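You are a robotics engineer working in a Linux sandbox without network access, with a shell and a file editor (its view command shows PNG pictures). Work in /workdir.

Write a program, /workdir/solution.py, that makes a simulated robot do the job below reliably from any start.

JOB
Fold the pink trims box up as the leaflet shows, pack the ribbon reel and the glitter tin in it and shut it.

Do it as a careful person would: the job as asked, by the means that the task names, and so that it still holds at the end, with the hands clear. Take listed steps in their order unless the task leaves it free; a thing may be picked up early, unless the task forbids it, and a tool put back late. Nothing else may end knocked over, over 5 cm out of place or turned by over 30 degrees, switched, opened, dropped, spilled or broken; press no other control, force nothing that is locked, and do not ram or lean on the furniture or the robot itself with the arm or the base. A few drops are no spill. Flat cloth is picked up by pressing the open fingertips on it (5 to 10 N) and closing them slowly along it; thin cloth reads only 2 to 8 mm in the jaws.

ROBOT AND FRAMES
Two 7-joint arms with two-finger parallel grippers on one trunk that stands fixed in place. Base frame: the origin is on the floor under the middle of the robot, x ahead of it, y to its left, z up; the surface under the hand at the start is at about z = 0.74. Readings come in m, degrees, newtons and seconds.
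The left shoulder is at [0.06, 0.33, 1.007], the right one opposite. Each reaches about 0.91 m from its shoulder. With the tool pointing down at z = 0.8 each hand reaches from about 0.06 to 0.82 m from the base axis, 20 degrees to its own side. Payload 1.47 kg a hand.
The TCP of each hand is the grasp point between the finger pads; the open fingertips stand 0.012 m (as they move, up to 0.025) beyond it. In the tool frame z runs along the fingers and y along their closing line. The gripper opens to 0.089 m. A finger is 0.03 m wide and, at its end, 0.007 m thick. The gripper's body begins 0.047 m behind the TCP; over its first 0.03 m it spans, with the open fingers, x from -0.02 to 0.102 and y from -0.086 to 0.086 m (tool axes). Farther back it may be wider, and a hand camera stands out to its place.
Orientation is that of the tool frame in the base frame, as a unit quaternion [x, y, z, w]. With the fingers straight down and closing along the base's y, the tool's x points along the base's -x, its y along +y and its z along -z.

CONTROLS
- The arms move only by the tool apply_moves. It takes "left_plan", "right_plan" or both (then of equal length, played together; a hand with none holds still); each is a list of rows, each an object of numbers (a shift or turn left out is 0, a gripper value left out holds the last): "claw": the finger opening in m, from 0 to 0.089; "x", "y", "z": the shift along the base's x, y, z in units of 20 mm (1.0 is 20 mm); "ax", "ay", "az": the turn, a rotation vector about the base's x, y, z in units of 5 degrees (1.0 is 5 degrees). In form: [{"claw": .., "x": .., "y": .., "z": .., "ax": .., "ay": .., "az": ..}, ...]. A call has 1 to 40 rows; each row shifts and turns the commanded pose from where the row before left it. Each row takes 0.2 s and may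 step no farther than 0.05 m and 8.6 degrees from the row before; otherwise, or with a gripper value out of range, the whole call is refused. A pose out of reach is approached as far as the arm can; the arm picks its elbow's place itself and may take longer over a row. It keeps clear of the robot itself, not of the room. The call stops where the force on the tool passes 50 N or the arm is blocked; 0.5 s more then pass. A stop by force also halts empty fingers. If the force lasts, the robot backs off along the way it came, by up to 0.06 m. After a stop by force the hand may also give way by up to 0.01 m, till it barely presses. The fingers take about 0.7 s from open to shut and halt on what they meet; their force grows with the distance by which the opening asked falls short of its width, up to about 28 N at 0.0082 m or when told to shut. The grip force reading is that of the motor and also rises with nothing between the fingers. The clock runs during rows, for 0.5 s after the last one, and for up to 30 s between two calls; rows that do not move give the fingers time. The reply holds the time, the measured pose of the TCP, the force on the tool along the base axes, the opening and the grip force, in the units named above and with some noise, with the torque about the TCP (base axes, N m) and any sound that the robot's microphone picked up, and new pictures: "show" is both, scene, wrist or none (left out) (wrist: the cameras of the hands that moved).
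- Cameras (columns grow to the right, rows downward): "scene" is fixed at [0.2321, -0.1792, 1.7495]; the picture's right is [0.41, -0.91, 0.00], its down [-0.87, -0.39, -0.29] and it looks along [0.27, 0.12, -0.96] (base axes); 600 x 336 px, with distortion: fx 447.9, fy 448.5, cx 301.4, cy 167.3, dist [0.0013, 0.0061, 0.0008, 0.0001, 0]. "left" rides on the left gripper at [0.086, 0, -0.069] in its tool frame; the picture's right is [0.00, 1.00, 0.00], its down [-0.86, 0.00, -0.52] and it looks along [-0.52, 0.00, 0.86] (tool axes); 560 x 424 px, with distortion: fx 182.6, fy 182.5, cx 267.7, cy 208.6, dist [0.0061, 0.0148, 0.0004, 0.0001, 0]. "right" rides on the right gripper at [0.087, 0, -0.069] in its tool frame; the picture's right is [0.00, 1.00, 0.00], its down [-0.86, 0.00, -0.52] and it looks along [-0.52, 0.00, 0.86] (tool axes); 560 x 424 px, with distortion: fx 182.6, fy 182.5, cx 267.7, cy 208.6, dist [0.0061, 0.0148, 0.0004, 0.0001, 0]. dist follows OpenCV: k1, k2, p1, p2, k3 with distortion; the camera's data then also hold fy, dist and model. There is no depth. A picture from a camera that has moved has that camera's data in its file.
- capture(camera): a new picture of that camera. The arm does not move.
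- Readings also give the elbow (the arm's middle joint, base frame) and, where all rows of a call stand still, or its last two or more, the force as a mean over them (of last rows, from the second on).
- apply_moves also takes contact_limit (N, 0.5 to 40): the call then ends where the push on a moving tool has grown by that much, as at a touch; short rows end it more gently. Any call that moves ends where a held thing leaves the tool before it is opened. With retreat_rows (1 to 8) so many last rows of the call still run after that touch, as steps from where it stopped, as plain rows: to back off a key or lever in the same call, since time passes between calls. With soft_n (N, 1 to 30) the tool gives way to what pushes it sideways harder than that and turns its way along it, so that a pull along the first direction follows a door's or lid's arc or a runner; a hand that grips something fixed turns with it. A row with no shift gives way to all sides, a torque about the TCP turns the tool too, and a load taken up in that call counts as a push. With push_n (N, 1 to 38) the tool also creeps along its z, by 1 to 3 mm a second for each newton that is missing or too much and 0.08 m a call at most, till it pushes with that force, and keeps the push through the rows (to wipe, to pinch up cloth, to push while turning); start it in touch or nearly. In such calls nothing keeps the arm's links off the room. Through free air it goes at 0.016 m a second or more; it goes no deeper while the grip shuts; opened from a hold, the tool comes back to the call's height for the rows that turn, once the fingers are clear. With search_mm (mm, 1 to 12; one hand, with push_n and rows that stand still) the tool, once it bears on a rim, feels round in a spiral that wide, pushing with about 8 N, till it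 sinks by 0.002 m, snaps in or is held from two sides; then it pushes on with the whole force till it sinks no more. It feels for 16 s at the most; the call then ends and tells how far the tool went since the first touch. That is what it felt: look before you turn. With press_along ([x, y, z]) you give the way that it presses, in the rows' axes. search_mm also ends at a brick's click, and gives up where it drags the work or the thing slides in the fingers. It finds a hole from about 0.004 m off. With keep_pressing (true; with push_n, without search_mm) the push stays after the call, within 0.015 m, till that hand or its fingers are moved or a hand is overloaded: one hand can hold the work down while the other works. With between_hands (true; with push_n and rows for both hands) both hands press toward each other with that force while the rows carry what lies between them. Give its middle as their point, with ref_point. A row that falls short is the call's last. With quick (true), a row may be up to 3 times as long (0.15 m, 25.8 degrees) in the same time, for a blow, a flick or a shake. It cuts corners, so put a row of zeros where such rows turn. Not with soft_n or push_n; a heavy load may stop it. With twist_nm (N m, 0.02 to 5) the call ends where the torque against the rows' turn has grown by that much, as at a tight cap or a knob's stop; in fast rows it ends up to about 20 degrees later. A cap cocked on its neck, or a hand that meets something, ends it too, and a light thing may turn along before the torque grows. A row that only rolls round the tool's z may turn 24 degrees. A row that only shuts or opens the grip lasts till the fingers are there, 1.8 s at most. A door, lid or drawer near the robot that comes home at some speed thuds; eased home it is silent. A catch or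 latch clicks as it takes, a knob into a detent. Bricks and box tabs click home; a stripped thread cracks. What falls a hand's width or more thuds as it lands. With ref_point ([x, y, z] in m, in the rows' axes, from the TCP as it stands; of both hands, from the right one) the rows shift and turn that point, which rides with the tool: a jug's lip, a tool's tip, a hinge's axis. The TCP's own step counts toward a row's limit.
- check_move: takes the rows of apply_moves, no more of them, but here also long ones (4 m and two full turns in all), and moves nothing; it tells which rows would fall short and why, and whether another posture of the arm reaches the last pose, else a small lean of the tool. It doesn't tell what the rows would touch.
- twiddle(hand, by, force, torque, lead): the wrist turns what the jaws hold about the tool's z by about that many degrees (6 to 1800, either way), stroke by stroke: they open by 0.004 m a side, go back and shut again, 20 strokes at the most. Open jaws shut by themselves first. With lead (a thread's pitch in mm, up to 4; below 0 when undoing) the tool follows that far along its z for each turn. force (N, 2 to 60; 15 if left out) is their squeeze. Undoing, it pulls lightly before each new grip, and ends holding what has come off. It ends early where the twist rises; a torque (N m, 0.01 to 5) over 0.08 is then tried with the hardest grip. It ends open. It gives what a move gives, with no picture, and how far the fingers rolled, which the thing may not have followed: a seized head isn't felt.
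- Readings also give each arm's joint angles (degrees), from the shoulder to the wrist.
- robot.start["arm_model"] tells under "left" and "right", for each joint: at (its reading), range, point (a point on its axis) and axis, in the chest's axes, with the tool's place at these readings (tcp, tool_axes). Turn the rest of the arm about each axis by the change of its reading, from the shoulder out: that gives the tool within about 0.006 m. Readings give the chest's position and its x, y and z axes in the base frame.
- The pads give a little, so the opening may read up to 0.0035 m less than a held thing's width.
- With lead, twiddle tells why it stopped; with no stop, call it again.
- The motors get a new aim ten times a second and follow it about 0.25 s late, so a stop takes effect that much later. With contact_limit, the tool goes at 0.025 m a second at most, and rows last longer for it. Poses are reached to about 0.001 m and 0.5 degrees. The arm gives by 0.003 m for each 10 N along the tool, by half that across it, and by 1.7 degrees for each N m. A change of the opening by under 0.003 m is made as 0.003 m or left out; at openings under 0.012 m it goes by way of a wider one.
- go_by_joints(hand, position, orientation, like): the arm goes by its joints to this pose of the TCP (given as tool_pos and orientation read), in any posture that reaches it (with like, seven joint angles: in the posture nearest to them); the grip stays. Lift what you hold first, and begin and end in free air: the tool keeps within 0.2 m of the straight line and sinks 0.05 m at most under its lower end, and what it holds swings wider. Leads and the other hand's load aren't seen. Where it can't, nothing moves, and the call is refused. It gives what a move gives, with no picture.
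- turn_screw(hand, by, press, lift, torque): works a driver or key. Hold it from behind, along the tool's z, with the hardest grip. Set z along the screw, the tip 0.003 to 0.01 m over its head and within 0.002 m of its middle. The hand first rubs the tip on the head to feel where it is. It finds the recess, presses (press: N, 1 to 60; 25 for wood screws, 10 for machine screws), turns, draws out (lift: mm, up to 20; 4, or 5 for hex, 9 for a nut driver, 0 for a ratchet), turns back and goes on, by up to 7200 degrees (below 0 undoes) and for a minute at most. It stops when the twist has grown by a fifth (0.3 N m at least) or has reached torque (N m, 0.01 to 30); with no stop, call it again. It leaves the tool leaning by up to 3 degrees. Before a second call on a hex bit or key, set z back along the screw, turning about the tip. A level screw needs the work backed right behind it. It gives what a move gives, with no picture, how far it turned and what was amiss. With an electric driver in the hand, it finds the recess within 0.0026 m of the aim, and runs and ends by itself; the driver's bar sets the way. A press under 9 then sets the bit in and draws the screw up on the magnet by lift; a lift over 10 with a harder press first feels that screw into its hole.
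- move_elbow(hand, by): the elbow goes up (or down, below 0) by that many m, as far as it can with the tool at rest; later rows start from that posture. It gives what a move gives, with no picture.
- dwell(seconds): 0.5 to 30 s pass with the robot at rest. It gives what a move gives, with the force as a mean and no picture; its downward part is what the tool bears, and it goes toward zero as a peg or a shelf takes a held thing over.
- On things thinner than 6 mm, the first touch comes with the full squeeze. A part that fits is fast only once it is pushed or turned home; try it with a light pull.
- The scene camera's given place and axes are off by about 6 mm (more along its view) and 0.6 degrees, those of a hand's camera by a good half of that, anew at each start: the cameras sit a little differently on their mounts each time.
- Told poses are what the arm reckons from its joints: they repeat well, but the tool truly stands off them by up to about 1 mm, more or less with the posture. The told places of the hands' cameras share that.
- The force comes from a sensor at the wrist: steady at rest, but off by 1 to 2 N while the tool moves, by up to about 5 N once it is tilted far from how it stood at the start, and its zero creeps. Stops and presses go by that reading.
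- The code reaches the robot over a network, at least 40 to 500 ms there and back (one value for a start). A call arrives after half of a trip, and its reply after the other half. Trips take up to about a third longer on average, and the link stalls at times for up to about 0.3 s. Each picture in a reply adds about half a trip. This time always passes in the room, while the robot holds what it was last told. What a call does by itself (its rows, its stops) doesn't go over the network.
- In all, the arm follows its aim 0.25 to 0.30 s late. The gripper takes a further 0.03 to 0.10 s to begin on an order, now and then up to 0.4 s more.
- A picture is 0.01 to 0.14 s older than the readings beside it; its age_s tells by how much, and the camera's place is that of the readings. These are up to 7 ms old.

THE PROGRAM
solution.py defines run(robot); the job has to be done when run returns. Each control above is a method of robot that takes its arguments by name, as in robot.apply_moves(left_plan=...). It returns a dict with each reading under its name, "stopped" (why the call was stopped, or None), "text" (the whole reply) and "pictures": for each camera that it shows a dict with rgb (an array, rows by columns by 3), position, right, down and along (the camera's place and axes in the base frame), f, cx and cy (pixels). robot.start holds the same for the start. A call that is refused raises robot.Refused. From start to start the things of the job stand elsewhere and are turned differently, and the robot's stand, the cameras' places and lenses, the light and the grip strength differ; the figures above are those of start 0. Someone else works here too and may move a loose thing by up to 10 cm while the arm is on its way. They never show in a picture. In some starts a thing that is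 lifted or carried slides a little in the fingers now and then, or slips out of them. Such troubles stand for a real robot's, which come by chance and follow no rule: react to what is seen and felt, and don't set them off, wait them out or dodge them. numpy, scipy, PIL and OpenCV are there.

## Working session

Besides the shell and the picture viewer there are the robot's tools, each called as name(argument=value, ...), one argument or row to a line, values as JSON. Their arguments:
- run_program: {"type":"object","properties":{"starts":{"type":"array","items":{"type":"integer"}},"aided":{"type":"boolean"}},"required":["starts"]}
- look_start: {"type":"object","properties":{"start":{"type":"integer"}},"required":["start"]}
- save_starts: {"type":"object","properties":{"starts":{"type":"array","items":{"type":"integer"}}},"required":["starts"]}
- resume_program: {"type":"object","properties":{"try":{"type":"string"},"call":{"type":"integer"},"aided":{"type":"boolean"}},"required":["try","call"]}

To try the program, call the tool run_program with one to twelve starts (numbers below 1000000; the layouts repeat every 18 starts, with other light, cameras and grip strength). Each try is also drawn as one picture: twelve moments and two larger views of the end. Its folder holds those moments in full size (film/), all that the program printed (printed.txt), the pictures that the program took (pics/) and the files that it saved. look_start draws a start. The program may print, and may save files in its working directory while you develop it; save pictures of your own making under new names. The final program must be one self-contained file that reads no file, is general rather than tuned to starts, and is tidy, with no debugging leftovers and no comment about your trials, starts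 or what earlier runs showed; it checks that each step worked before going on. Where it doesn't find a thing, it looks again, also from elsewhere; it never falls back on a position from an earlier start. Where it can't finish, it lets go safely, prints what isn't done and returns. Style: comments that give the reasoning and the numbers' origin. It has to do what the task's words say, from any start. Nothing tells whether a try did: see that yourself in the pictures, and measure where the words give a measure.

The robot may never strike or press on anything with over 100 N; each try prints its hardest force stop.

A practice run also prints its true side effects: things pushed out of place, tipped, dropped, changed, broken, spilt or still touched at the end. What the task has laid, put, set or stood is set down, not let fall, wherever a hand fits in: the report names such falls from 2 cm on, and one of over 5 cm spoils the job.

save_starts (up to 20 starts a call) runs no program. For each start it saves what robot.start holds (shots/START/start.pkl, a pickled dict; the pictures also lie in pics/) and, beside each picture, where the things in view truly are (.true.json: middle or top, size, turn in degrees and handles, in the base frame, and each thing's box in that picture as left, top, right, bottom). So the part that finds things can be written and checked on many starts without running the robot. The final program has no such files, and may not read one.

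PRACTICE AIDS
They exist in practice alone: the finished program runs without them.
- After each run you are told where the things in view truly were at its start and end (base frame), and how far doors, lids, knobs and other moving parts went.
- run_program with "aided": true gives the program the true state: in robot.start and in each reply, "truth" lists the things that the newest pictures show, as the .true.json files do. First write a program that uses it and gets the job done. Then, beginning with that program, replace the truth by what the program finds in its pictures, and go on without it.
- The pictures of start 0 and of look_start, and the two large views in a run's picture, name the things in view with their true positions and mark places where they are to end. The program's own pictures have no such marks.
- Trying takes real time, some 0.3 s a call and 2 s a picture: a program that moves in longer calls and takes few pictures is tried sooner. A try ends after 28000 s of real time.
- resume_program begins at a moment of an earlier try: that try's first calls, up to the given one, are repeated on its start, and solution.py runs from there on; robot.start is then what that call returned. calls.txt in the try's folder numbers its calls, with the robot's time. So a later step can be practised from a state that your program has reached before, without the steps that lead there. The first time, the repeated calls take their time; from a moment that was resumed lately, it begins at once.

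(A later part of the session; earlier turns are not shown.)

```bash
cd /workdir; cat src/g_job.py
```

```text
from f_bench import *

# ---------------------------------------------------------------------------------------
# The leaflet's steps. A crease springs back by about half of the most that it was bent; by
# 42% if it is kept there for 5 s, and by 40% after 20 s. So panels are bent too far and kept so.

WALL_MIDDLE = -68 * V  # of the rolled front wall
CREASED = {"front wall": 50, "wall top": 56, "inner wall": 38}
ROLLED = {"front wall": 90, "wall top": 80, "inner wall": 99,
          "left side": 90, "right side": 90, "left front ear": 90, "right front ear": 90}
SHUT = {"back wall": 88, "lid": 90, "lid flap": 90, "left lid wing": 90, "right lid wing": 90,
        "left back ear": 90, "right back ear": 90}
PACKED_AT = {"ribbon reel": (36, 2), "glitter tin": (-36, 2)}


def lever(edge, points):
    """A handicap for holding where the push on an edge would turn the box about the hold."""
    return 0.1 * np.abs(np.cross(points - edge.hinge, edge.out)[:, 2])


def edge_options(hinges, out, length, peak, extra=lambda edge: []):
    """The ways of lifting an edge at one of several places."""
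    along = np.cross(Z, out)
    edges = [Edge(np.array(hinge), out, length, a * along, c * along)
             for hinge, a, c in product(hinges, (1, -1), (1, -1))]
    return [Option([edge.beside(-5, 0), *edge.under(5, 0)[:2],
                    *map(edge.carrying, np.linspace(30, peak, 3)), *extra(edge)], edge) for edge in edges]


class Job(Bench):
    def expect(self, name, hoped):
        self.outcomes = [{name: angle} for angle in (hoped, *range(0, hoped - 10, 10))]

    def lift(self, hand, edge, now, peak, load):
        """Get a finger under an edge that stands at the angle `now`, and carry it up to `peak`."""
        first = np.degrees(np.arcsin(15 / edge.length))
        if now > first:
            start = edge.carrying(now)
            start = start._replace(p=start.p + 20 * edge.out)
            self.go(hand, [self.hover(start), start, *edge.arc(now, peak)])
            return
        # The arm's reckoning is good to 1 mm, a third of the card, so the table is felt for.
        self.go(hand, [edge.beside(-8, 8)])
        free = self.rig.force(hand)
        for z in (0.6, -0.1, -0.8, -1.5):
            self.go(hand, [edge.beside(-6, z)])
            touch = (self.rig.force(hand) - free)[2]
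            if touch > 0.8:
                z += (touch - 0.5) / 3.3  # the arm gives 1 mm for 3.3 N along the tool
                break
        else:
            z = -0.5  # this edge lies beyond the table's
        depth = 1.5 + load / 1.6  # and 1 mm for 1.6 N across it
        for _ in range(4):
            self.go(hand, [edge.beside(depth, z)])
            push = (self.rig.force(hand) - free) @ self.box.R @ edge.out
            if push > load - 1.2:
                break
            depth += (load - push) / 1.6
        else:
            raise Miss("the finger found no edge to lift")
        self.go(hand, edge.under(depth, z) + edge.arc(first, peak))

    def ease_off(self, hand, edge, peak, last):
        """Let a panel back slowly, for a sudden release undoes some of the crease."""
        self.go(hand, [edge.carrying(angle, 2) for angle in np.arange(peak - 12, last - 12, -12)])

    def fold_side(self, side):
        name, out = named(side) + " side", side * U
        holds = self.presses([(-side * u, v, CARD) for u in (0, 30) for v in (-40, 0, 40)], [{name: 90}, {name: 130}])
        hinges = [SIDE_HINGE * out + v * V for v in (-25, 25)]
        hand, edge = self.set_up(edge_options(hinges, out, SIDE_EDGE - SIDE_HINGE, 130), holds, lever)
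        self.expect(name, 77)
        self.lift(hand, edge, self.angle(name), 130, 5.5)  # beyond 135 degrees the ears jam
        self.rig.wait(12)
        self.ease_off(hand, edge, 130, 60)

    def fold_a_side(self):
        """The first side is the one nearer to the robot, unless that fails."""
        self.fold_side(-np.sign(cos(self.box.yaw)) * (-1) ** self.attempt)

    def fold_ear(self, side, end):
        """Front ears must stay short of 90 degrees, to leave room for the inner wall."""
        name = f"{named(side)} {'back' if end > 0 else 'front'} ear"
        peak = 155 if end > 0 else 142
        holds = self.pinches([side], [(-end * v, 28) for v in (15, 30)], -end * V, (20, 32, 44))
        leans = [(U, 0), *((heading(angle), 20) for angle in range(0, 360, 45))]
        works = [Option([ear_way(side, end, R, angle) for angle in (-25, 60, peak)], R, 0.4 * tilt)
                 for (toward, tilt), camera in product(leans, range(0, 360, 45))
                 for R in [lean(toward, tilt) @ upright(heading(camera))]]
        hand, R = self.set_up(works, holds)
        self.expect(name, round(0.57 * peak))
        self.go(hand, [ear_way(side, end, R, angle) for angle in np.linspace(-25, peak, 11)])
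        self.rig.wait(4)
        self.go(hand, [ear_way(side, end, R, angle) for angle in np.linspace(peak - 15, 60, 6)])

    def braces(self):
        """Holds that stand a side upright, so that the front wall stops against it."""
        return self.pinches((1, -1), [(0, 26), (18, 26)], V, (20, 32, 44), [{"front wall": 90}])

    def raise_front_wall(self):
        hinges = [u * U - WALL_HINGE * V for u in (-15, 15)]
        hand, edge = self.set_up(edge_options(hinges, -V, FRONT_EDGE - WALL_HINGE, 90), self.braces(), lever)
        self.expect("front wall", 40)
        self.lift(hand, edge, self.angle("front wall"), 90, 4)
        self.ease_off(hand, edge, 90, 30)

    def crease_inner_wall(self):
        wall = self.angle("front wall")
        works = [Option(crease_ways(u, camera, wall)[::3], (u, camera))
                 for u, camera in product((-30, -15, 0, 15, 30), (V, -V))]
        hand, (u, camera) = self.set_up(works, self.braces(), lambda work, points: 0.2 * np.abs(points[:, 0] - work[0]))
        self.outcomes = [CREASED, *({"front wall": a, "wall top": b, "inner wall": c}
                                    for a, (b, c) in product((30, 45, 60), ((0, 0), (25, 8))))]
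        ways = crease_ways(u, camera, wall)
        self.go(hand, ways, show="wrist")
        self.rig.wait(3)
        self.go(hand, ways[-2:-9:-1])

    def roll_inner_wall(self):
        """Over the last 20 degrees the tabs scrape along the base, which takes 20 N. That would
        push the box out of the other hand's hold, so the jaws squeeze the two walls together."""
        wall = np.clip(self.angle("front wall"), 40, 85)
        works = [Option(squeeze_ways(camera, wall)[::2], camera) for camera in (U, -U)]
        hand, camera = self.set_up(works, self.braces())
        self.outcomes = [ROLLED, *({**CREASED, "front wall": angle} for angle in (35, 50, 65))]
        for way in squeeze_ways(camera, wall):  #DEV
            self.go(hand, [way], show="wrist")  #DEV
        #self.go(hand, squeeze_ways(camera, wall))
        self.press_wall(hand, upright(camera))

    def press_wall(self, hand, R):
        """From the squeeze, go up and press on the wall's top; the tabs click home at about 8 N."""
        self.rig.shift(hand, 0, 0, rows=4, show="wrist")
        if self.rig.pose(hand).width > 3 * CARD + 4:
            self.rig.shift(hand, 0, OPEN)
            raise Miss("the inner wall did not come home")
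        self.go(hand, [tips_at(WALL_MIDDLE + z * Z, R, width, 3) for z, width in ((15, 30), (80, 30), (80, 0), (64, 0))], show="wrist")
        self.go(hand, [tips_at(WALL_MIDDLE + 2 * V + 42 * Z, R, 0)], contact_limit=14, show="wrist")

    def seat_tabs(self):
        """Only for tabs that did not click when the wall was rolled over."""
        hand, R = self.set_up([Option([tips_at(WALL_MIDDLE + 15 * Z, R, 40)], R) for R in map(upright, (U, -U))])
        self.outcomes = [ROLLED, CREASED]
        if self.go(hand, [tips_at(WALL_MIDDLE + 15 * Z, R, 40)], contact_limit=5):
            raise Miss("the fingers met the wall on their way down")
        self.go(hand, [tips_at(WALL_MIDDLE + 15 * Z, R, width, 3) for width in (20, 0)])
        self.press_wall(hand, R)

    def fold_on_lid(self, name, hinges, length, points, peak, extra=lambda edge: []):
        """Lift a panel of the lid, which is pressed down meanwhile or it would come up too."""
        holds = self.presses(points, [{name: angle} for angle in (90, 130, 170)])
        hand, edge = self.set_up(edge_options(hinges, PANELS[name].out, length, peak, extra), holds, lever, 25)
        self.expect(name, 77)
        self.lift(hand, edge, self.angle(name), peak, 6.5)
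        return hand, edge

    def fold_wing(self, side):
        """A wing that leans out at all would land on top of the side, so it is bent right over."""
        name = named(side) + " lid wing"
        hand, edge = self.fold_on_lid(
            name, [side * WING_HINGE * U + 208 * V], WING_EDGE - WING_HINGE,
            [(-side * u, v, CARD) for u in (15, 40) for v in (160, 190, 220)], 120, lambda edge: [edge.pressing(174, 5)])
        self.expect(name, 95)
        self.ease_off(hand, edge, 120, 50)
        outside = edge.pressing(35, 15)
        outside = outside._replace(p=outside.p + 14 * edge.out)
        self.go(hand, [raised(edge.carrying(45), 45), raised(outside, 50)._replace(rows=5), outside])
        self.go(hand, [*(edge.pressing(angle, 15) for angle in (60, 85, 110, 135)), edge.pressing(148),
                       edge.pressing(161, 5), edge.pressing(174, 5), raised(edge.pressing(174, 5), -3)])
        self.rig.wait(2.5)
        self.go(hand, [edge.pressing(angle) for angle in (150, 130, 110, 95, 80, 65)])

    def fold_flap(self):
        """The flap is left leaning out: only its friction on the front wall keeps the lid shut."""
        hand, edge = self.fold_on_lid("lid flap", [FLAP_HINGE * V], FLAP_EDGE - FLAP_HINGE,
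                                      [(u, v, CARD) for u in (-25, 0, 25) for v in (150, 175)], 130)
        self.rig.wait(10)
        self.ease_off(hand, edge, 130, 60)

    # -- packing

    def packed(self, name):
        """Whether the last survey shows the thing inside the box."""
        if not self.views:  #DEV
            return False  #DEV
        spot, score = find_item(self.views[1:], ITEMS[name], CARD, self.box[:2], (110, 110))
        FOUND(name + ' in box', spot, score, self.views[1:])  #DEV
        return score > 0.4 and (np.abs(self.box.from_room([spot.x, spot.y, 0])[:2]) < [75, 55]).all()

    def floor_at(self, spot):
        """The height of what a thing lies on at a spot."""
        if (np.abs(self.board.from_room([spot.x, spot.y, 0])[:2]) < np.add(BOARD_HALF, 20)).all():
            return BOARD_TOP
        return CARD if chart_at(self.box.from_room([spot.x, spot.y, 0])) else 0

    def pack(self, name):
        item = ITEMS[name]
        spot = self.seek(name, lambda views: find_item(views[-1:], item, BOARD_TOP), 0.5, [self.look_at_board(0)])
        floor = self.floor_at(spot)

        def gripping(point, R, width):
            """The fingertips come to 3 mm above the thing's foot as they close on it."""
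            return tips_at(point + 3 * Z, R, item.width)._replace(width=width)

        wide, tight, loose = item.width + 24, item.width - 9, item.width + 12
        source, goal = self.box.from_room([spot.x, spot.y, floor]), np.array([*PACKED_AT[name], CARD])
        # In the box there is most room for fingers that close from front to back.
        work = self.plan([Option([gripping(source, R, wide), self.hover(gripping(goal, R, tight)), gripping(goal, R, loose)],
                                 R, 8 * abs(R[1, 0])) for R in map(upright, map(heading, range(0, 360, 45)))],
                         movable=False).work
        self.planner.withdraw(self.top())
        self.planner.enter(self.box, work)
        hand, R = work.hand, work.option.detail
        views = [self.rig.view(hand)]
        spot, score = find_item(views, item, floor, spot[:2], (40, 40))
        FOUND(name, spot, score, views)  #DEV
        if score < 0.5:
            raise Miss(f"the {name} is not where it was")
        source = self.box.from_room([spot.x, spot.y, floor])
        self.go(hand, [raised(gripping(source, R, wide), 30)])
        if self.go(hand, [gripping(source, R, wide)], contact_limit=5):
            raise Miss("the fingers met something on their way down")
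        self.carrying = hand, item.width
        self.rig.shift(hand, 0, tight)
        if abs(self.rig.pose(hand).width - item.width) > 5:
            self.rig.shift(hand, 0, wide)
            self.carrying = None
            raise Miss(f"the fingers did not close on the {name}")
        over = 22 + WALL_HEIGHT  # the walls' top is 3 mm higher, and the thing may slide in the grip
        self.go(hand, [raised(gripping(point, R, tight), over - point[2]) for point in (source, goal)], holding=True)
        self.glance(hand)
        self.go(hand, [raised(gripping(goal, R, tight), by) for by in (over - CARD, 16)], holding=True)

    # -- shutting

    def lid_slope(self):
        return self.angle("back wall") + self.angle("lid")

    def expect_lid(self):
        self.outcomes = [SHUT, *({**SHUT, "back wall": wall, "lid": lid} for wall, lid in ((85, 84), (82, 80))),
                         *({"back wall": wall, "lid": lid, "lid flap": 77}
                           for wall, lid in [(0, 0), *product(range(12, 80, 12), (0, 18, 36, 54))])]

    def tuck_lid(self):
        """Swing the lid over and tuck its flap in behind the front wall."""
        wall, lid = self.angle("back wall"), self.angle("lid")
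        holds = self.pinches((1, -1), [(-18, 32)], -V, (38, 44, 50), [{"back wall": 90, "lid": a} for a in (0, 25, 40)], 36)
        works = edge_options([WALL_HINGE * V], V, FLAP_HINGE + CARD / 2 - WALL_HINGE, 90,
                             lambda edge: [swing_way(edge.camera, 90, angle) for angle in (30, 50)])
        hand, edge = self.set_up(works, holds)
        camera, holder = edge.camera, other(hand)
        self.expect_lid()
        if wall:
            ways = [swing_way(camera, angle, lid) for angle in np.linspace(wall, 90, 5)]
            start = ways[0]._replace(p=ways[0].p + 35 * V)
            self.go(hand, [self.hover(start), start, *ways])
        else:
            self.lift(hand, edge, 0, 90, 4)
        self.go(hand, [swing_way(camera, 90, angle) for angle in (15, 30, 40, 50) if angle > lid - 5], show="wrist")

        # From here on the holding hand would be in the lid's way.
        self.rig.shift(holder, 0, 24)
        self.pinching = None
        self.rig.shift(holder, -70 * self.rig.pose(holder).R[:, 2])
        self.rig.shift(holder, self.box.R @ [0, -120, 40])
        self.planner.withdraw(100, keep=hand)
        views = [self.rig.view("scene"), self.rig.view(hand)]
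        box, fitted, share = fit_box(views, self.box, {**self.angles, "back wall": 90, "lid": 50})
        SEEN(self, 'lid', box, fitted, share, views)  #DEV
        self.box = box

        self.go(hand, [lid_way(camera, 58, 102, 10), *(lid_way(camera, 64, 102, 15, width, 1) for width in (80, 70, 60, 50))], show="wrist")
        self.go(hand, [tuck_way(camera, angle) for angle in (64, 70, 75)], show="wrist")
        self.go(hand, [lid_way(camera, 76, 102, 12, width, 1) for width in (45, 55, 65, 75, OPEN)], show="wrist")
        return hand, camera

    def shut_lid(self):
        """The box has no catch. The lid stays down only if it is kept there until its two
        creases have lost most of their spring, which takes about a minute."""
        if self.lid_slope() < 160:
            hand, camera = self.tuck_lid()
        else:
            hand, camera = self.set_up([Option([lid_way(camera, angle, 112, 25) for angle in (66, 92)], camera)
                                        for camera in (U, -U)], movable=False)
            self.expect_lid()
            self.go(hand, [lid_way(camera, angle, 112, 25) for angle in (66, 73)])
        self.go(hand, [lid_way(camera, angle, 112, 25) for angle in (80, 84, 87, 90, 93)], show="wrist")
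        self.rig.wait(75)
        self.go(hand, [lid_way(camera, angle, 112, 25, rows=6) for angle in range(90, 79, -2)], show="wrist")

    def steps(self):
        """The steps in the leaflet's order: what each is, how to see that it is done, how to do it."""
        def up(name, least):
            return lambda: self.angle(name) >= least

        sides = [(side, named(side)) for side in (1, -1)]
        steps = [("find the box", lambda: self.box, self.look_round),
                 ("fold up a side", self.raised_sides, self.fold_a_side)]
        steps += [(f"fold up the {word} side", up(f"{word} side", 60), partial(self.fold_side, side))
                  for side, word in sides]
        steps += [(f"fold in the {word} {which} ear", up(f"{word} {which} ear", 60), partial(self.fold_ear, side, end))
                  for (side, word), (end, which) in product(sides, ((-1, "front"), (1, "back")))]
        steps += [("raise the front wall", up("front wall", 25), self.raise_front_wall),
                  ("crease the inner wall", up("wall top", 45), self.crease_inner_wall),
                  ("roll the inner wall over", up("inner wall", 85), self.roll_inner_wall),
                  ("press the tabs into their slots", lambda: self.rig.clicks >= 2, self.seat_tabs)]
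        steps += [(f"fold up the {word} lid wing", up(f"{word} lid wing", 85), partial(self.fold_wing, side))
                  for side, word in sides]
        steps += [("fold up the lid flap", up("lid flap", 60), self.fold_flap)]
        steps += [(f"pack the {name}", partial(self.packed, name), partial(self.pack, name)) for name in ITEMS]
        return steps + [("shut the lid", lambda: self.lid_slope() > 175, self.shut_lid)]


def run(robot):
    job = Job(robot)
    job = make(Job, robot)  #DEV
    steps = job.steps()
    steps = steps[Dev.first(steps):]  #DEV
    try:
        while steps:
            job.until(*steps[0])
            steps.pop(0)
        print("The box is folded, packed and shut.")
    except (GiveUp, robot.Refused) as reason:
        print(f"Stopped: {reason}. Not done: {'; '.join(what for what, _, _ in steps)}.")
    try:
        job.let_go()
    except (Miss, robot.Refused) as reason:
        print(f"The hands could not be sent away: {reason}.")
    END(job)  #DEV
```

```bash
cd /workdir; cat src/f_bench.py
```

```text
from e_moves import *

# ---------------------------------------------------------------------------------------
# What all steps have in common: looking at the box, holding it, and moving it within reach.

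ATTEMPTS = 5
DOWN = [0.0, 0.0, -1.0]
EASY = 18.0  # with less to spare than this, the box is first slid to a handier place
# Where the hands look from when a thing is not in the pictures so far.
LOOKOUTS = [((430, -180), U), ((430, 150), U), ((620, -150), -U), ((600, 150), -U), ((380, -380), U)]

# Where the box is held, and which side is pinched there (0: it is pressed down instead).
Hold = namedtuple("Hold", "point side")


class Bench:
    def __init__(self, robot):
        self.rig, self.room = Rig(robot), Room()
        self.planner = Planner(self.rig, self.room)
        self.box = self.board = None
        self.angles = {}  # of the panels that are off the table
        self.outcomes = []  # how the last attempt may have left them, the hoped-for way first
        self.views = []  # from the last survey
        self.pinching = None  # the hand that has a side between its fingers, and that side
        self.carrying = None  # the hand that has the reel or the tin, and its width
        self.attempt = 0
        self.dice = np.random.default_rng(0)

    def angle(self, name):
        return self.angles.get(name, 0)

    def go(self, hand, ways, **options):
        return self.rig.move(hand, [self.box.carry(way) for way in ways], **options)

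    def top(self):
        """A height at which a hand passes over the card."""
        return 55 + max(25, *(card_points({**self.angles, **state}, 60)[:, 2].max() for state in ({}, *self.outcomes)))

    def hover(self, way, top=None):
        return raised(way, max(0, (top or self.top()) - underside(way)))

    def let_go(self):
        """Put down what is carried, free the card and send both hands away."""
        if self.carrying:
            (hand, width), self.carrying = self.carrying, None
            pose = self.rig.pose(hand)
            if pose.width > width - 5:
                self.rig.shift(hand, (tip_reach(width) - pose.p[2]) * Z, contact_limit=3, holding=True)
                self.rig.shift(hand, 0, width + 12)
        if self.pinching:
            hand = self.pinching[0]
            self.planner.withdraw(self.top(), keep=hand)
            self.rig.shift(hand, 0, 46, rows=4)
            self.pinching = None
        self.planner.withdraw(self.top())

    # -- looking

    def look_at(self, target, sides, height=300, hands=HANDS, slant=0):
        """A picture of a spot in the room from above, if possible from one of the given sides
        and with the hand leaning by `slant`."""
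        height = max(height, self.top() + 110)
        options = [Option([view_way(np.array([*target[:2], 0]), heading(angle), tilt, height)], None,
                          0.4 * abs(tilt - slant) + 15 * (1 - max(heading(angle) @ side for side in sides)))
                   for angle, tilt in product(range(0, 360, 15), (0, 15, 30))]
        choice = self.planner.choose(Place(0, 0, 0), options, hands=hands).work
        self.planner.withdraw(self.top())
        self.planner.enter(Place(0, 0, 0), choice)
        return self.rig.view(choice.hand)

    def seek(self, what, find, least, views):
        """Find a thing in the views, or else in further ones taken from elsewhere."""
        place, score = find(views)
        for target, side in LOOKOUTS:
            if score >= least:
                break
            SAY('seek', what, np.array(place), '%.2f' % score)  #DEV
            views = [*views[-2:], self.look_at(target, [side])]
            place, score = find(views)
        FOUND(what, place, score, views)  #DEV
        if score < least:
            raise GiveUp(f"the {what} is nowhere to be seen")
        return place

    def look_round(self):
        """Find everything. The flat blank, seen from several sides, also tells how the cameras
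        sit on their mounts."""
        self.let_go()
        views = [self.rig.view("scene")]
        box = self.seek("box", lambda views: find_box(views, {}), 0.85, views)
        self.room.leaflet = self.seek("leaflet", find_leaflet, 0.55, views)
        for hand, angle in product(HANDS, (0, 120, 240)):
            views.append(self.look_at(box.to_room(60 * V), [heading(angle)], hands=[hand]))
        box = find_box(views[1:], {})[0]
        box, _, share = fit_box(views, box, {}, list(self.rig.cameras.values()), (16, 12, 9, 6, 4, 3, 3))
        SEEN(self, 'calib', box, {}, share, views)  #DEV
        if share < 0.85:
            for camera in self.rig.cameras.values():
                camera.mount = np.zeros(6)
            raise Miss("the pictures of the blank do not agree")
        self.room.leaflet = self.seek("leaflet", find_leaflet, 0.55, views)
        self.board = self.seek("board", find_board, 0.7, views)
        self.look_at_board(max(item.height for item in ITEMS.values()))
        self.room.table_front = min(self.board.to_room(rectangle(*BOARD_HALF, 90))[:, 0].min(), box.x - 110)
        self.box = box

    def look_at_board(self, load):
        """Find the board again from straight above; the hands keep clear of `load` mm over it."""
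        view = self.look_at(self.board, [U, -U], 260)
        self.board = self.seek("board", find_board, 0.7, [view])
        self.room.blocks["board"] = self.board, BOARD_HALF, BOARD_TOP + load
        return view

    def survey(self):
        """With the hands away, see where the box is and what the last attempt did to it."""
        for _ in range(ATTEMPTS):
            try:
                self.let_go()
                views = [self.rig.view("scene"), self.look_at(self.box.to_room(50 * V), [self.box.R @ U, self.box.R @ -U])]
                state = self.outcomes[0] if self.outcomes else {}
                box = fit_box(views, self.box, {**self.angles, **state})[0]
                if self.outcomes:
                    state = likeliest(views, box, self.angles, self.outcomes)
                box, fitted, share = fit_box(views, box, {**self.angles, **state})
                SEEN(self, 'survey', box, fitted, share, views)  #DEV
                if share > 0.7:
                    self.angles.update({name: fitted.get(name, 0) for name in state})
                    self.box, self.outcomes, self.views = box, [], views
                    return
                self.box = self.seek("box", lambda views: find_box(views, {**self.angles, **state}), 0.7, views)
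            except Miss as miss:
                print(f"While looking at the box: {miss}.")
        raise GiveUp("the box does not look as it should")

    def glance(self, hand):
        """From just above the work: is the box still there, and has the hold shifted it?"""
        angles = dict(self.angles)
        if self.pinching:
            angles[named(self.pinching[1]) + " side"] = 90
        views = [self.rig.view(hand)]
        box, fitted, share = max((fit_box(views, self.box, angles, reaches=reaches)
                                  for reaches in ((5, 3, 3), (12, 9, 6, 4, 3))), key=lambda fit: fit[2])
        SEEN(self, 'glance', box, fitted, share, views)  #DEV
        shift = np.subtract(box, self.box)
        size = np.linalg.norm(shift * [1, 1, 2])  # a degree is 2 mm at the rim
        if share < 0.55 or size > 15:
            raise Miss("the box is not where it was")
        # One close picture is good to 2 mm and a survey to 0.7 mm, so small shifts count for little.
        self.box = Place(*(self.box + shift * size ** 2 / (size ** 2 + 2.5 ** 2)))

    # -- holding

    def raised_card(self, sweeps):
        card = np.vstack([card_points({**self.angles, **state}, 12) for state in ({}, *sweeps)])
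        return card[card[:, 2] > 12]

    def presses(self, points, sweeps):
        """Ways of pressing on one of the points, clear of the card in the states `sweeps`."""
        poses, top = list(pressing_poses(np.array(points, float))), self.top()
        room = gaps(hand_balls(*zip(*(way[:3] for way, _, _ in poses))), HAND_RADII, self.raised_card(sweeps))
        return [Option([self.hover(way, top), way], Hold(point, 0), 0.12 * tilt + max(0, 20 - 2 * gap))
                for (way, point, tilt), gap in zip(poses, room) if gap > 0]

    def pinches(self, sides, spots, toward, tilts, sweeps=(), width=56):
        """Ways of pinching a side at one of the spots (v, z), the hand leaning along it."""
        options, top = [], self.top()
        for side in sides:
            card = self.raised_card([{**state, named(side) + " side": 90} for state in ({}, *sweeps)])
            # The fingers straddle their own wall, upright or still leaning outward.
            others = card[card[:, 0] * side < SIDE_HINGE - 14]
            for (v, z), tilt, camera in product(spots, tilts, (V, -V)):
                point, R = np.array([side * SIDE_HINGE, v, z]), lean(toward, tilt) @ upright(camera)
                wide, shut = tips_at(point + 3 * side * U, R, width), tips_at(point, R, 0, 3)
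                balls = hand_balls(*zip(wide[:3], shut[:3]))
                gap = min(gaps(balls[:, :FINGER_BALLS], HAND_RADII[:FINGER_BALLS] - 3, others).min(),
                          gaps(balls[:, FINGER_BALLS:], HAND_RADII[FINGER_BALLS:], card).min())
                if gap > -2:
                    options.append(Option([self.hover(wide, top), wide, shut], Hold(point, side),
                                          0.12 * abs(tilt) + max(0, 10 - 2 * gap)))
        return options

    def press(self, hand, pose, force):
        if self.go(hand, [raised(pose, 62)]) or self.go(hand, [raised(pose, 3)], contact_limit=5):
            raise Miss("the holding hand met something on its way down")
        free = self.rig.force(hand)
        press = dict(push_n=force, keep_pressing=True, press_along=DOWN)
        self.rig.shift(hand, 0, rows=4, **press)
        # A leaning hand also pushes sideways, which would use up the friction; it gives 1 mm for 2 N.
        self.rig.shift(hand, (self.rig.force(hand) - free) * [0.5, 0.5, 0], rows=3, **press)

    def pinch(self, hand, side, wide, shut):
        if self.go(hand, [raised(wide, 45)]) or self.go(hand, [wide], contact_limit=5):
            raise Miss("the holding hand met something on its way down")
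        self.pinching = hand, side
        # The fingertips reach farther as they close, so the hand backs off step by step.
        closing = [Way(wide.p + (shut.p - wide.p) * np.sqrt(part), wide.R, wide.width * (1 - part))
                   for part in (0.2, 0.4, 0.6, 0.75)]
        self.go(hand, [*closing, shut])
        if not 1.5 < self.rig.pose(hand).width < 7:
            raise Miss("the fingers did not get hold of the side")

    def plan(self, works, holds=None, pairing=None, movable=True):
        """Choose how to do a thing; if it is hard to reach, slide the box to a better place first.
        Later attempts add chance to the handicaps, so that they try other ways."""
        def shaken(options):
            return [option._replace(handicap=option.handicap + self.dice.uniform(0, 8 * self.attempt))
                    for option in options]

        top = self.top()
        works = shaken([option._replace(ways=[self.hover(option.ways[0], top), *option.ways]) for option in works])
        holds = holds and shaken(holds)
        plan = self.planner.choose(self.box, works, holds, pairing)
        if movable and plan.spare < EASY and self.raised_sides():
            best, way_there = plan.spare + 8, None
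            for route in self.routes():
                spare = self.planner.choose(route[-1], works, holds, pairing).spare
                SAY('  place', np.array(route[-1]), 'spare %.0f, here %.0f' % (spare, plan.spare))  #DEV
                if spare > best:
                    best, way_there = spare, route
                if best > EASY + 8:
                    break
            if way_there:
                self.drag(way_there)
                plan = self.planner.choose(self.box, works, holds, pairing)
        PLANNED(self, plan)  #DEV
        return plan

    def set_up(self, works, holds=None, pairing=None, press=22, movable=True):
        """Take hold of the box, and bring the working hand over the start of its path."""
        work, hold, _ = self.plan(works, holds, pairing, movable)
        self.planner.withdraw(self.top())
        if hold:
            self.planner.enter(self.box, hold)
            self.glance(hold.hand)
            if hold.option.detail.side:
                self.pinch(hold.hand, hold.option.detail.side, *hold.option.ways[1:])
            else:
                self.press(hold.hand, hold.option.ways[1], press)
        self.planner.enter(self.box, work)
        self.glance(work.hand)
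        self.go(work.hand, work.option.ways[:1])
        return work.hand, work.option.detail

    # -- moving the box

    def raised_sides(self):
        return [side for side in (1, -1) if self.angle(named(side) + " side") > 55]

    def clearances(self, places):
        """For rows of x, y and yaw: the gap between the card and the other things."""
        x, y, yaw = np.transpose(places)[:, :, None]
        u, v, z = card_points(self.angles, 30).T
        spots = np.dstack([x + cos(yaw) * u - sin(yaw) * v, y + sin(yaw) * u + cos(yaw) * v, z + 0 * x])
        return self.room.gaps(spots).min(1)

    def routes(self):
        """Clear routes to some different places for the box, the handiest first. By the arms'
        model, all steps are easy with the box square to the robot, 450 mm ahead, its lid 160 mm
        to the right or 80 mm to the left, and 225 mm or more before the leaflet."""
        square = self.box.yaw - wrap(2 * self.box.yaw) / 2
        places = np.array(list(product(np.arange(self.room.table_front + 110, 660, 15), range(-360, 120, 15),
                                       square + np.array([0, -20, 20, -40, 40]))))
        places = places[self.clearances(places) > 15]
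        x, y, yaw = places.T
        cramping = np.maximum(0, 225 + self.room.leaflet.from_room(places * [1, 1, 0])[:, 0])
        costs = np.abs(x - 450) + np.abs(y + 40 + 70 * cos(square)) + 2 * np.abs(yaw - square) + 2 * cramping
        parts = np.linspace(0, 1, 7)[1:, None]
        start = np.array(self.box)
        least = min(8, self.clearances([start])[0])
        for _ in range(14):
            if not np.isfinite(costs).any():
                return
            goal = places[costs.argmin()]
            costs[np.linalg.norm((places - goal) * [1, 1, 2.4], axis=1) < 45] = np.inf
            for bulge in product((0, -20, 20, -45), (0, -25, 25, -55)):
                route = start + (goal - start) * parts + 4 * parts * (1 - parts) * [*bulge, 0]
                if self.clearances(route).min() >= least:
                    yield [Place(*place) for place in route]
                    break

    def drag(self, route):
        """Take the box by a raised side and slide it along a route."""
        def along(way):
            return [Way(self.box.from_room(place.to_room(way.p)), self.box.R.T @ place.R @ way.R, way.width)
                    for place in route]

        pinches = self.pinches(self.raised_sides(), [(0, 28)], V, (0, -20, 20), width=46)
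        hand, (side, wide, shut) = self.set_up([
            Option([wide, shut, *along(shut)[1::2], along(above)[-1]], (hold.side, wide, shut), handicap)
            for (above, wide, shut), hold, handicap in pinches], movable=False)
        self.pinch(hand, side, wide, shut)
        self.go(hand, along(raised(shut, 0.5)), step=15, swing=2)
        self.box = route[-1]
        self.survey()

    def until(self, what, done, attempt):
        """Make attempts at a step until it is seen to be done."""
        for self.attempt in range(ATTEMPTS):
            if done():
                return
            STEP(self, what)  #DEV
            try:
                attempt()
            except Miss as miss:
                print(f"While trying to {what}: {miss}.")
                SAY('MISS', miss)  #DEV
            if self.box:
                self.survey()
        if not done():
            raise GiveUp(f"{ATTEMPTS} attempts to {what} failed")

#DEV
from devlog import *
```

```bash
cd /workdir; cat src/e_moves.py
```

```text
from d_plan import *

# ---------------------------------------------------------------------------------------
# The hands' paths, in the box frame. An open finger folds inward under a push on its back
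# or its end, so card is pushed either with a pad or with both fingers shut together.


class Edge(namedtuple("Edge", "hinge out length along camera")):
    """A free edge, `length` out from its crease, as one finger of an open hand lifts it.
    `along` is the way of that finger's rear corner, `camera` the side of the hand's camera."""

    def scooping(self, corner, depth, z, tilt, roll, yaw, rows):
        """The pad's front (-1) or rear (1) corner, `depth` in from the edge and z above the table."""
        sense = np.cross(self.out, self.along) @ Z
        R = turn(Z, yaw * sense) @ lean(self.out, tilt) @ lean(self.along, roll) @ upright(self.camera)
        point = self.hinge + (self.length - depth) * self.out + 15 * corner * self.along + z * Z
        return pad_at(point, R, OPEN, self.out, rows, corner * self.along)

    def beside(self, depth, z):
        """The pad faces the edge, with its front corner lowest and nearest."""
        return self.scooping(-1, depth, z, 10, -3, -5, 3)

    def under(self, depth, z):
        """Card that lies flat offers no gap. But pressed against the edge, the front corner
        lifts it by friction as the finger rolls; the rear corner stays on the table, is then
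        turned in under the lifted edge, and takes it on its leaning pad."""
        return [self.scooping(-1, depth, z + 30 * sin(14), 13, 14, -5, 3),
                self.scooping(1, depth + 1, z + 1.3, 22, 14, 3, 2),
                self.scooping(1, depth + 2.5, z + 4, 25, 7, 2, 2)]

    def point(self, angle, radius):
        """A point on the panel's outer face when it stands at an angle."""
        return (self.hinge + self.out * (radius * cos(angle) + CARD / 2 * sin(angle))
                + Z * (CARD / 2 + radius * sin(angle) - CARD / 2 * cos(angle)))

    def carrying(self, angle, rows=1):
        """The pad leans 25 degrees under the edge, with its end a little below it, and keeps
        3 mm of push in hand for the give of the arm."""
        slope = max(angle, 65)
        inset = min(1, 0.3 + angle / 45) * (6 + 0.06 * self.length)
        end = self.point(angle, self.length) - inset * (cos(slope) * self.out + sin(slope) * Z) - 3 * self.out
        return pad_at(end, lean(self.out, 25) @ upright(self.camera), OPEN, self.out, rows)

    def arc(self, first, last):
        """From the first angle to the last: in steps of 8 mm while the edge is low, then longer."""
        angles = [first]
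        while angles[-1] < last:
            step = np.degrees(8 / self.length) if len(angles) < 5 else min(12, np.degrees(28 / self.length))
            angles.append(min(last, angles[-1] + step))
        return [self.carrying(angle) for angle in angles]

    def pressing(self, angle, tilt=10, rows=2):
        """The shut fingers on the outer face, 9 mm from the edge."""
        return tips_at(self.point(angle, self.length - 9), lean(self.out, tilt) @ upright(self.camera), 0, rows)


def ear_way(side, end, R, angle, rows=2):
    """Shut fingers against an ear that is folded in by an angle, 38 mm from its crease."""
    along = end * V * cos(angle) - side * U * sin(angle)
    normal = side * U * cos(angle) + end * V * sin(angle)
    # The two fingers together are 30 by 22 mm across, and their last 32 mm are beside the ear.
    clear = CARD / 2 + np.abs(normal @ R) @ [15, 11, 16]
    middle = [side * SIDE_HINGE, end * EAR_HINGE, 38] + 38 * along + clear * normal
    return tips_at(middle + 16 * R[:, 2], R, 0, rows)


def on_front_wall(angle, radius):
    return Edge(-WALL_HINGE * V, -V, 0, U, U).point(angle, radius)


def on_inner_wall(angle, radius=40):
    """A point on the inner wall, bent by an angle from the upright front wall. The 7 mm of
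    the wall's top take the first 80% of the bend."""
    top = min(90, 0.8 * angle)
    return np.array([0, -WALL_HINGE + 7.2 * sin(top) + radius * sin(angle) - CARD / 2 * cos(angle),
                     WALL_HEIGHT + 1 + 7.2 * cos(top) + radius * cos(angle) + CARD / 2 * sin(angle)])


def crease_ways(u, camera, wall):
    """Shut fingers push the front wall upright from the angle `wall`, then take the inner wall
    over and down: with their leading edge until it is level, and with the trailing one from there."""
    def tips(point, tilt, edge):
        R = lean(-V, tilt) @ upright(camera)
        return tips_at(point + u * U, R, 0, 2, (15 * edge * np.sign(R[1, 0]), 0))

    ways = [tips(on_front_wall(wall, 111) - [0, 11, 16], 20, 1)]
    ways += [tips(on_front_wall(angle, 94), tilt, 1) for angle, tilt in ((max(60, wall), 20), (75, 20), (90, 10))]
    ways += [tips(on_inner_wall(25), 5, 1), tips(on_inner_wall(50), 5, 1), tips(on_inner_wall(75) + [0, 12, 5], 0, 1)]
    return ways + [tips(on_inner_wall(angle), tilt, -1) for angle, tilt in (
        (90, 0), (105, 0), (120, 0), (135, -3), (150, -6), (165, -8), (180, -8))]


def jaws_at(front, rear, camera, rows=2):
    """The ends of the two pads at two points, the one before the other."""
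    span = rear - front
    R = lean(-V, np.degrees(np.arctan2(span[2], span[1]))) @ upright(camera)
    return tips_at((front + rear) / 2, R, np.linalg.norm(span), rows)


def squeeze_ways(camera, wall):
    """The creased wall stands like a roof, leaning out at the angle `wall`. The open hand comes
    over its ridge, stands it upright with the front pad, and closes it like a book."""
    R = lean(-V, 40) @ upright(camera)
    start = pad_at(on_front_wall(wall, 36) - 12 * (cos(40) * V + sin(40) * Z), R, OPEN, -V)
    ways = [start._replace(p=start.p - 45 * R[:, 2]), start]
    ways += [pad_at(on_front_wall(angle, 38), R, OPEN, -V, 2) for angle in np.linspace(wall, 90, 4)]
    low = on_front_wall(90, 12)
    ways += [jaws_at(low + 8 * Z, on_inner_wall(80), camera, 4)]
    ways += [jaws_at(low, on_inner_wall(angle, 34 + angle / 16), camera) for angle in range(100, 161, 12)]
    # The wall, the ears and the inner wall are three layers of card.
    return [*ways, jaws_at(low, low + 3 * CARD * V, camera, 4)._replace(width=0)]


def on_lid(angle, radius, depth=-CARD / 2, wall=90):
    """A point `radius` from the lid's crease and `depth` under it, with the back wall at `wall`."""
    slope = wall + angle
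    return np.array([0, WALL_HINGE + WALL_HEIGHT * cos(wall) + radius * cos(slope) - depth * sin(slope),
                     CARD / 2 + WALL_HEIGHT * sin(wall) + radius * sin(slope) + depth * cos(slope)])


def lid_way(camera, angle, radius, tilt, width=OPEN, rows=2, wall=90):
    """The rear finger's pad on the outside of the lid, the hand leaning to the front."""
    return pad_at(on_lid(angle, radius, wall=wall), lean(-V, tilt) @ upright(camera), width, V, rows)


def swing_way(camera, wall, angle):
    """That pad near the edge of a lid that is still steep. The hand leans with the lid, so
    that the other finger stays off the flap."""
    return lid_way(camera, angle, 119, np.clip((wall + angle) / 2 - 55, -25, 10), wall=wall)


def tuck_way(camera, angle):
    """One pad on the lid and the other on its flap: the flap is bent in to 108 degrees, so
    that it passes inside the front wall."""
    return jaws_at(on_lid(angle, 134.5 + 26 * cos(108), 26 * sin(108)), on_lid(angle, 102), camera)


def pressing_poses(points):
    """Poses of a shut hand whose fingertips rest on the given points, leaning every way."""
    for point, tilt, toward, camera in product(points, (20, 32, 44), range(0, 360, 30), range(0, 360, 45)):
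        R = lean(heading(toward), tilt) @ upright(heading(camera))
        # The two shut fingertips make a face of 30 by 10 mm, which touches with its lowest corner.
        low = R @ [-15 * np.sign(R[2, 0].round(3)), -5 * np.sign(R[2, 1].round(3)), 0]
        yield tips_at(point - low, R, 0), point, tilt


def view_way(target, side, tilt, height):
    """A hand's camera above a target, to the given side of it. The fingers hide what lies more
    than 40 degrees ahead of straight down and the picture ends 18 degrees behind, so the target
    is put 15 degrees ahead."""
    R = lean(side, tilt) @ upright(side)
    eye = target + height * Z + side * height * np.tan(np.radians(15 + tilt))
    return Way(eye - R @ CAMERA_MOUNT, R, OPEN)
```

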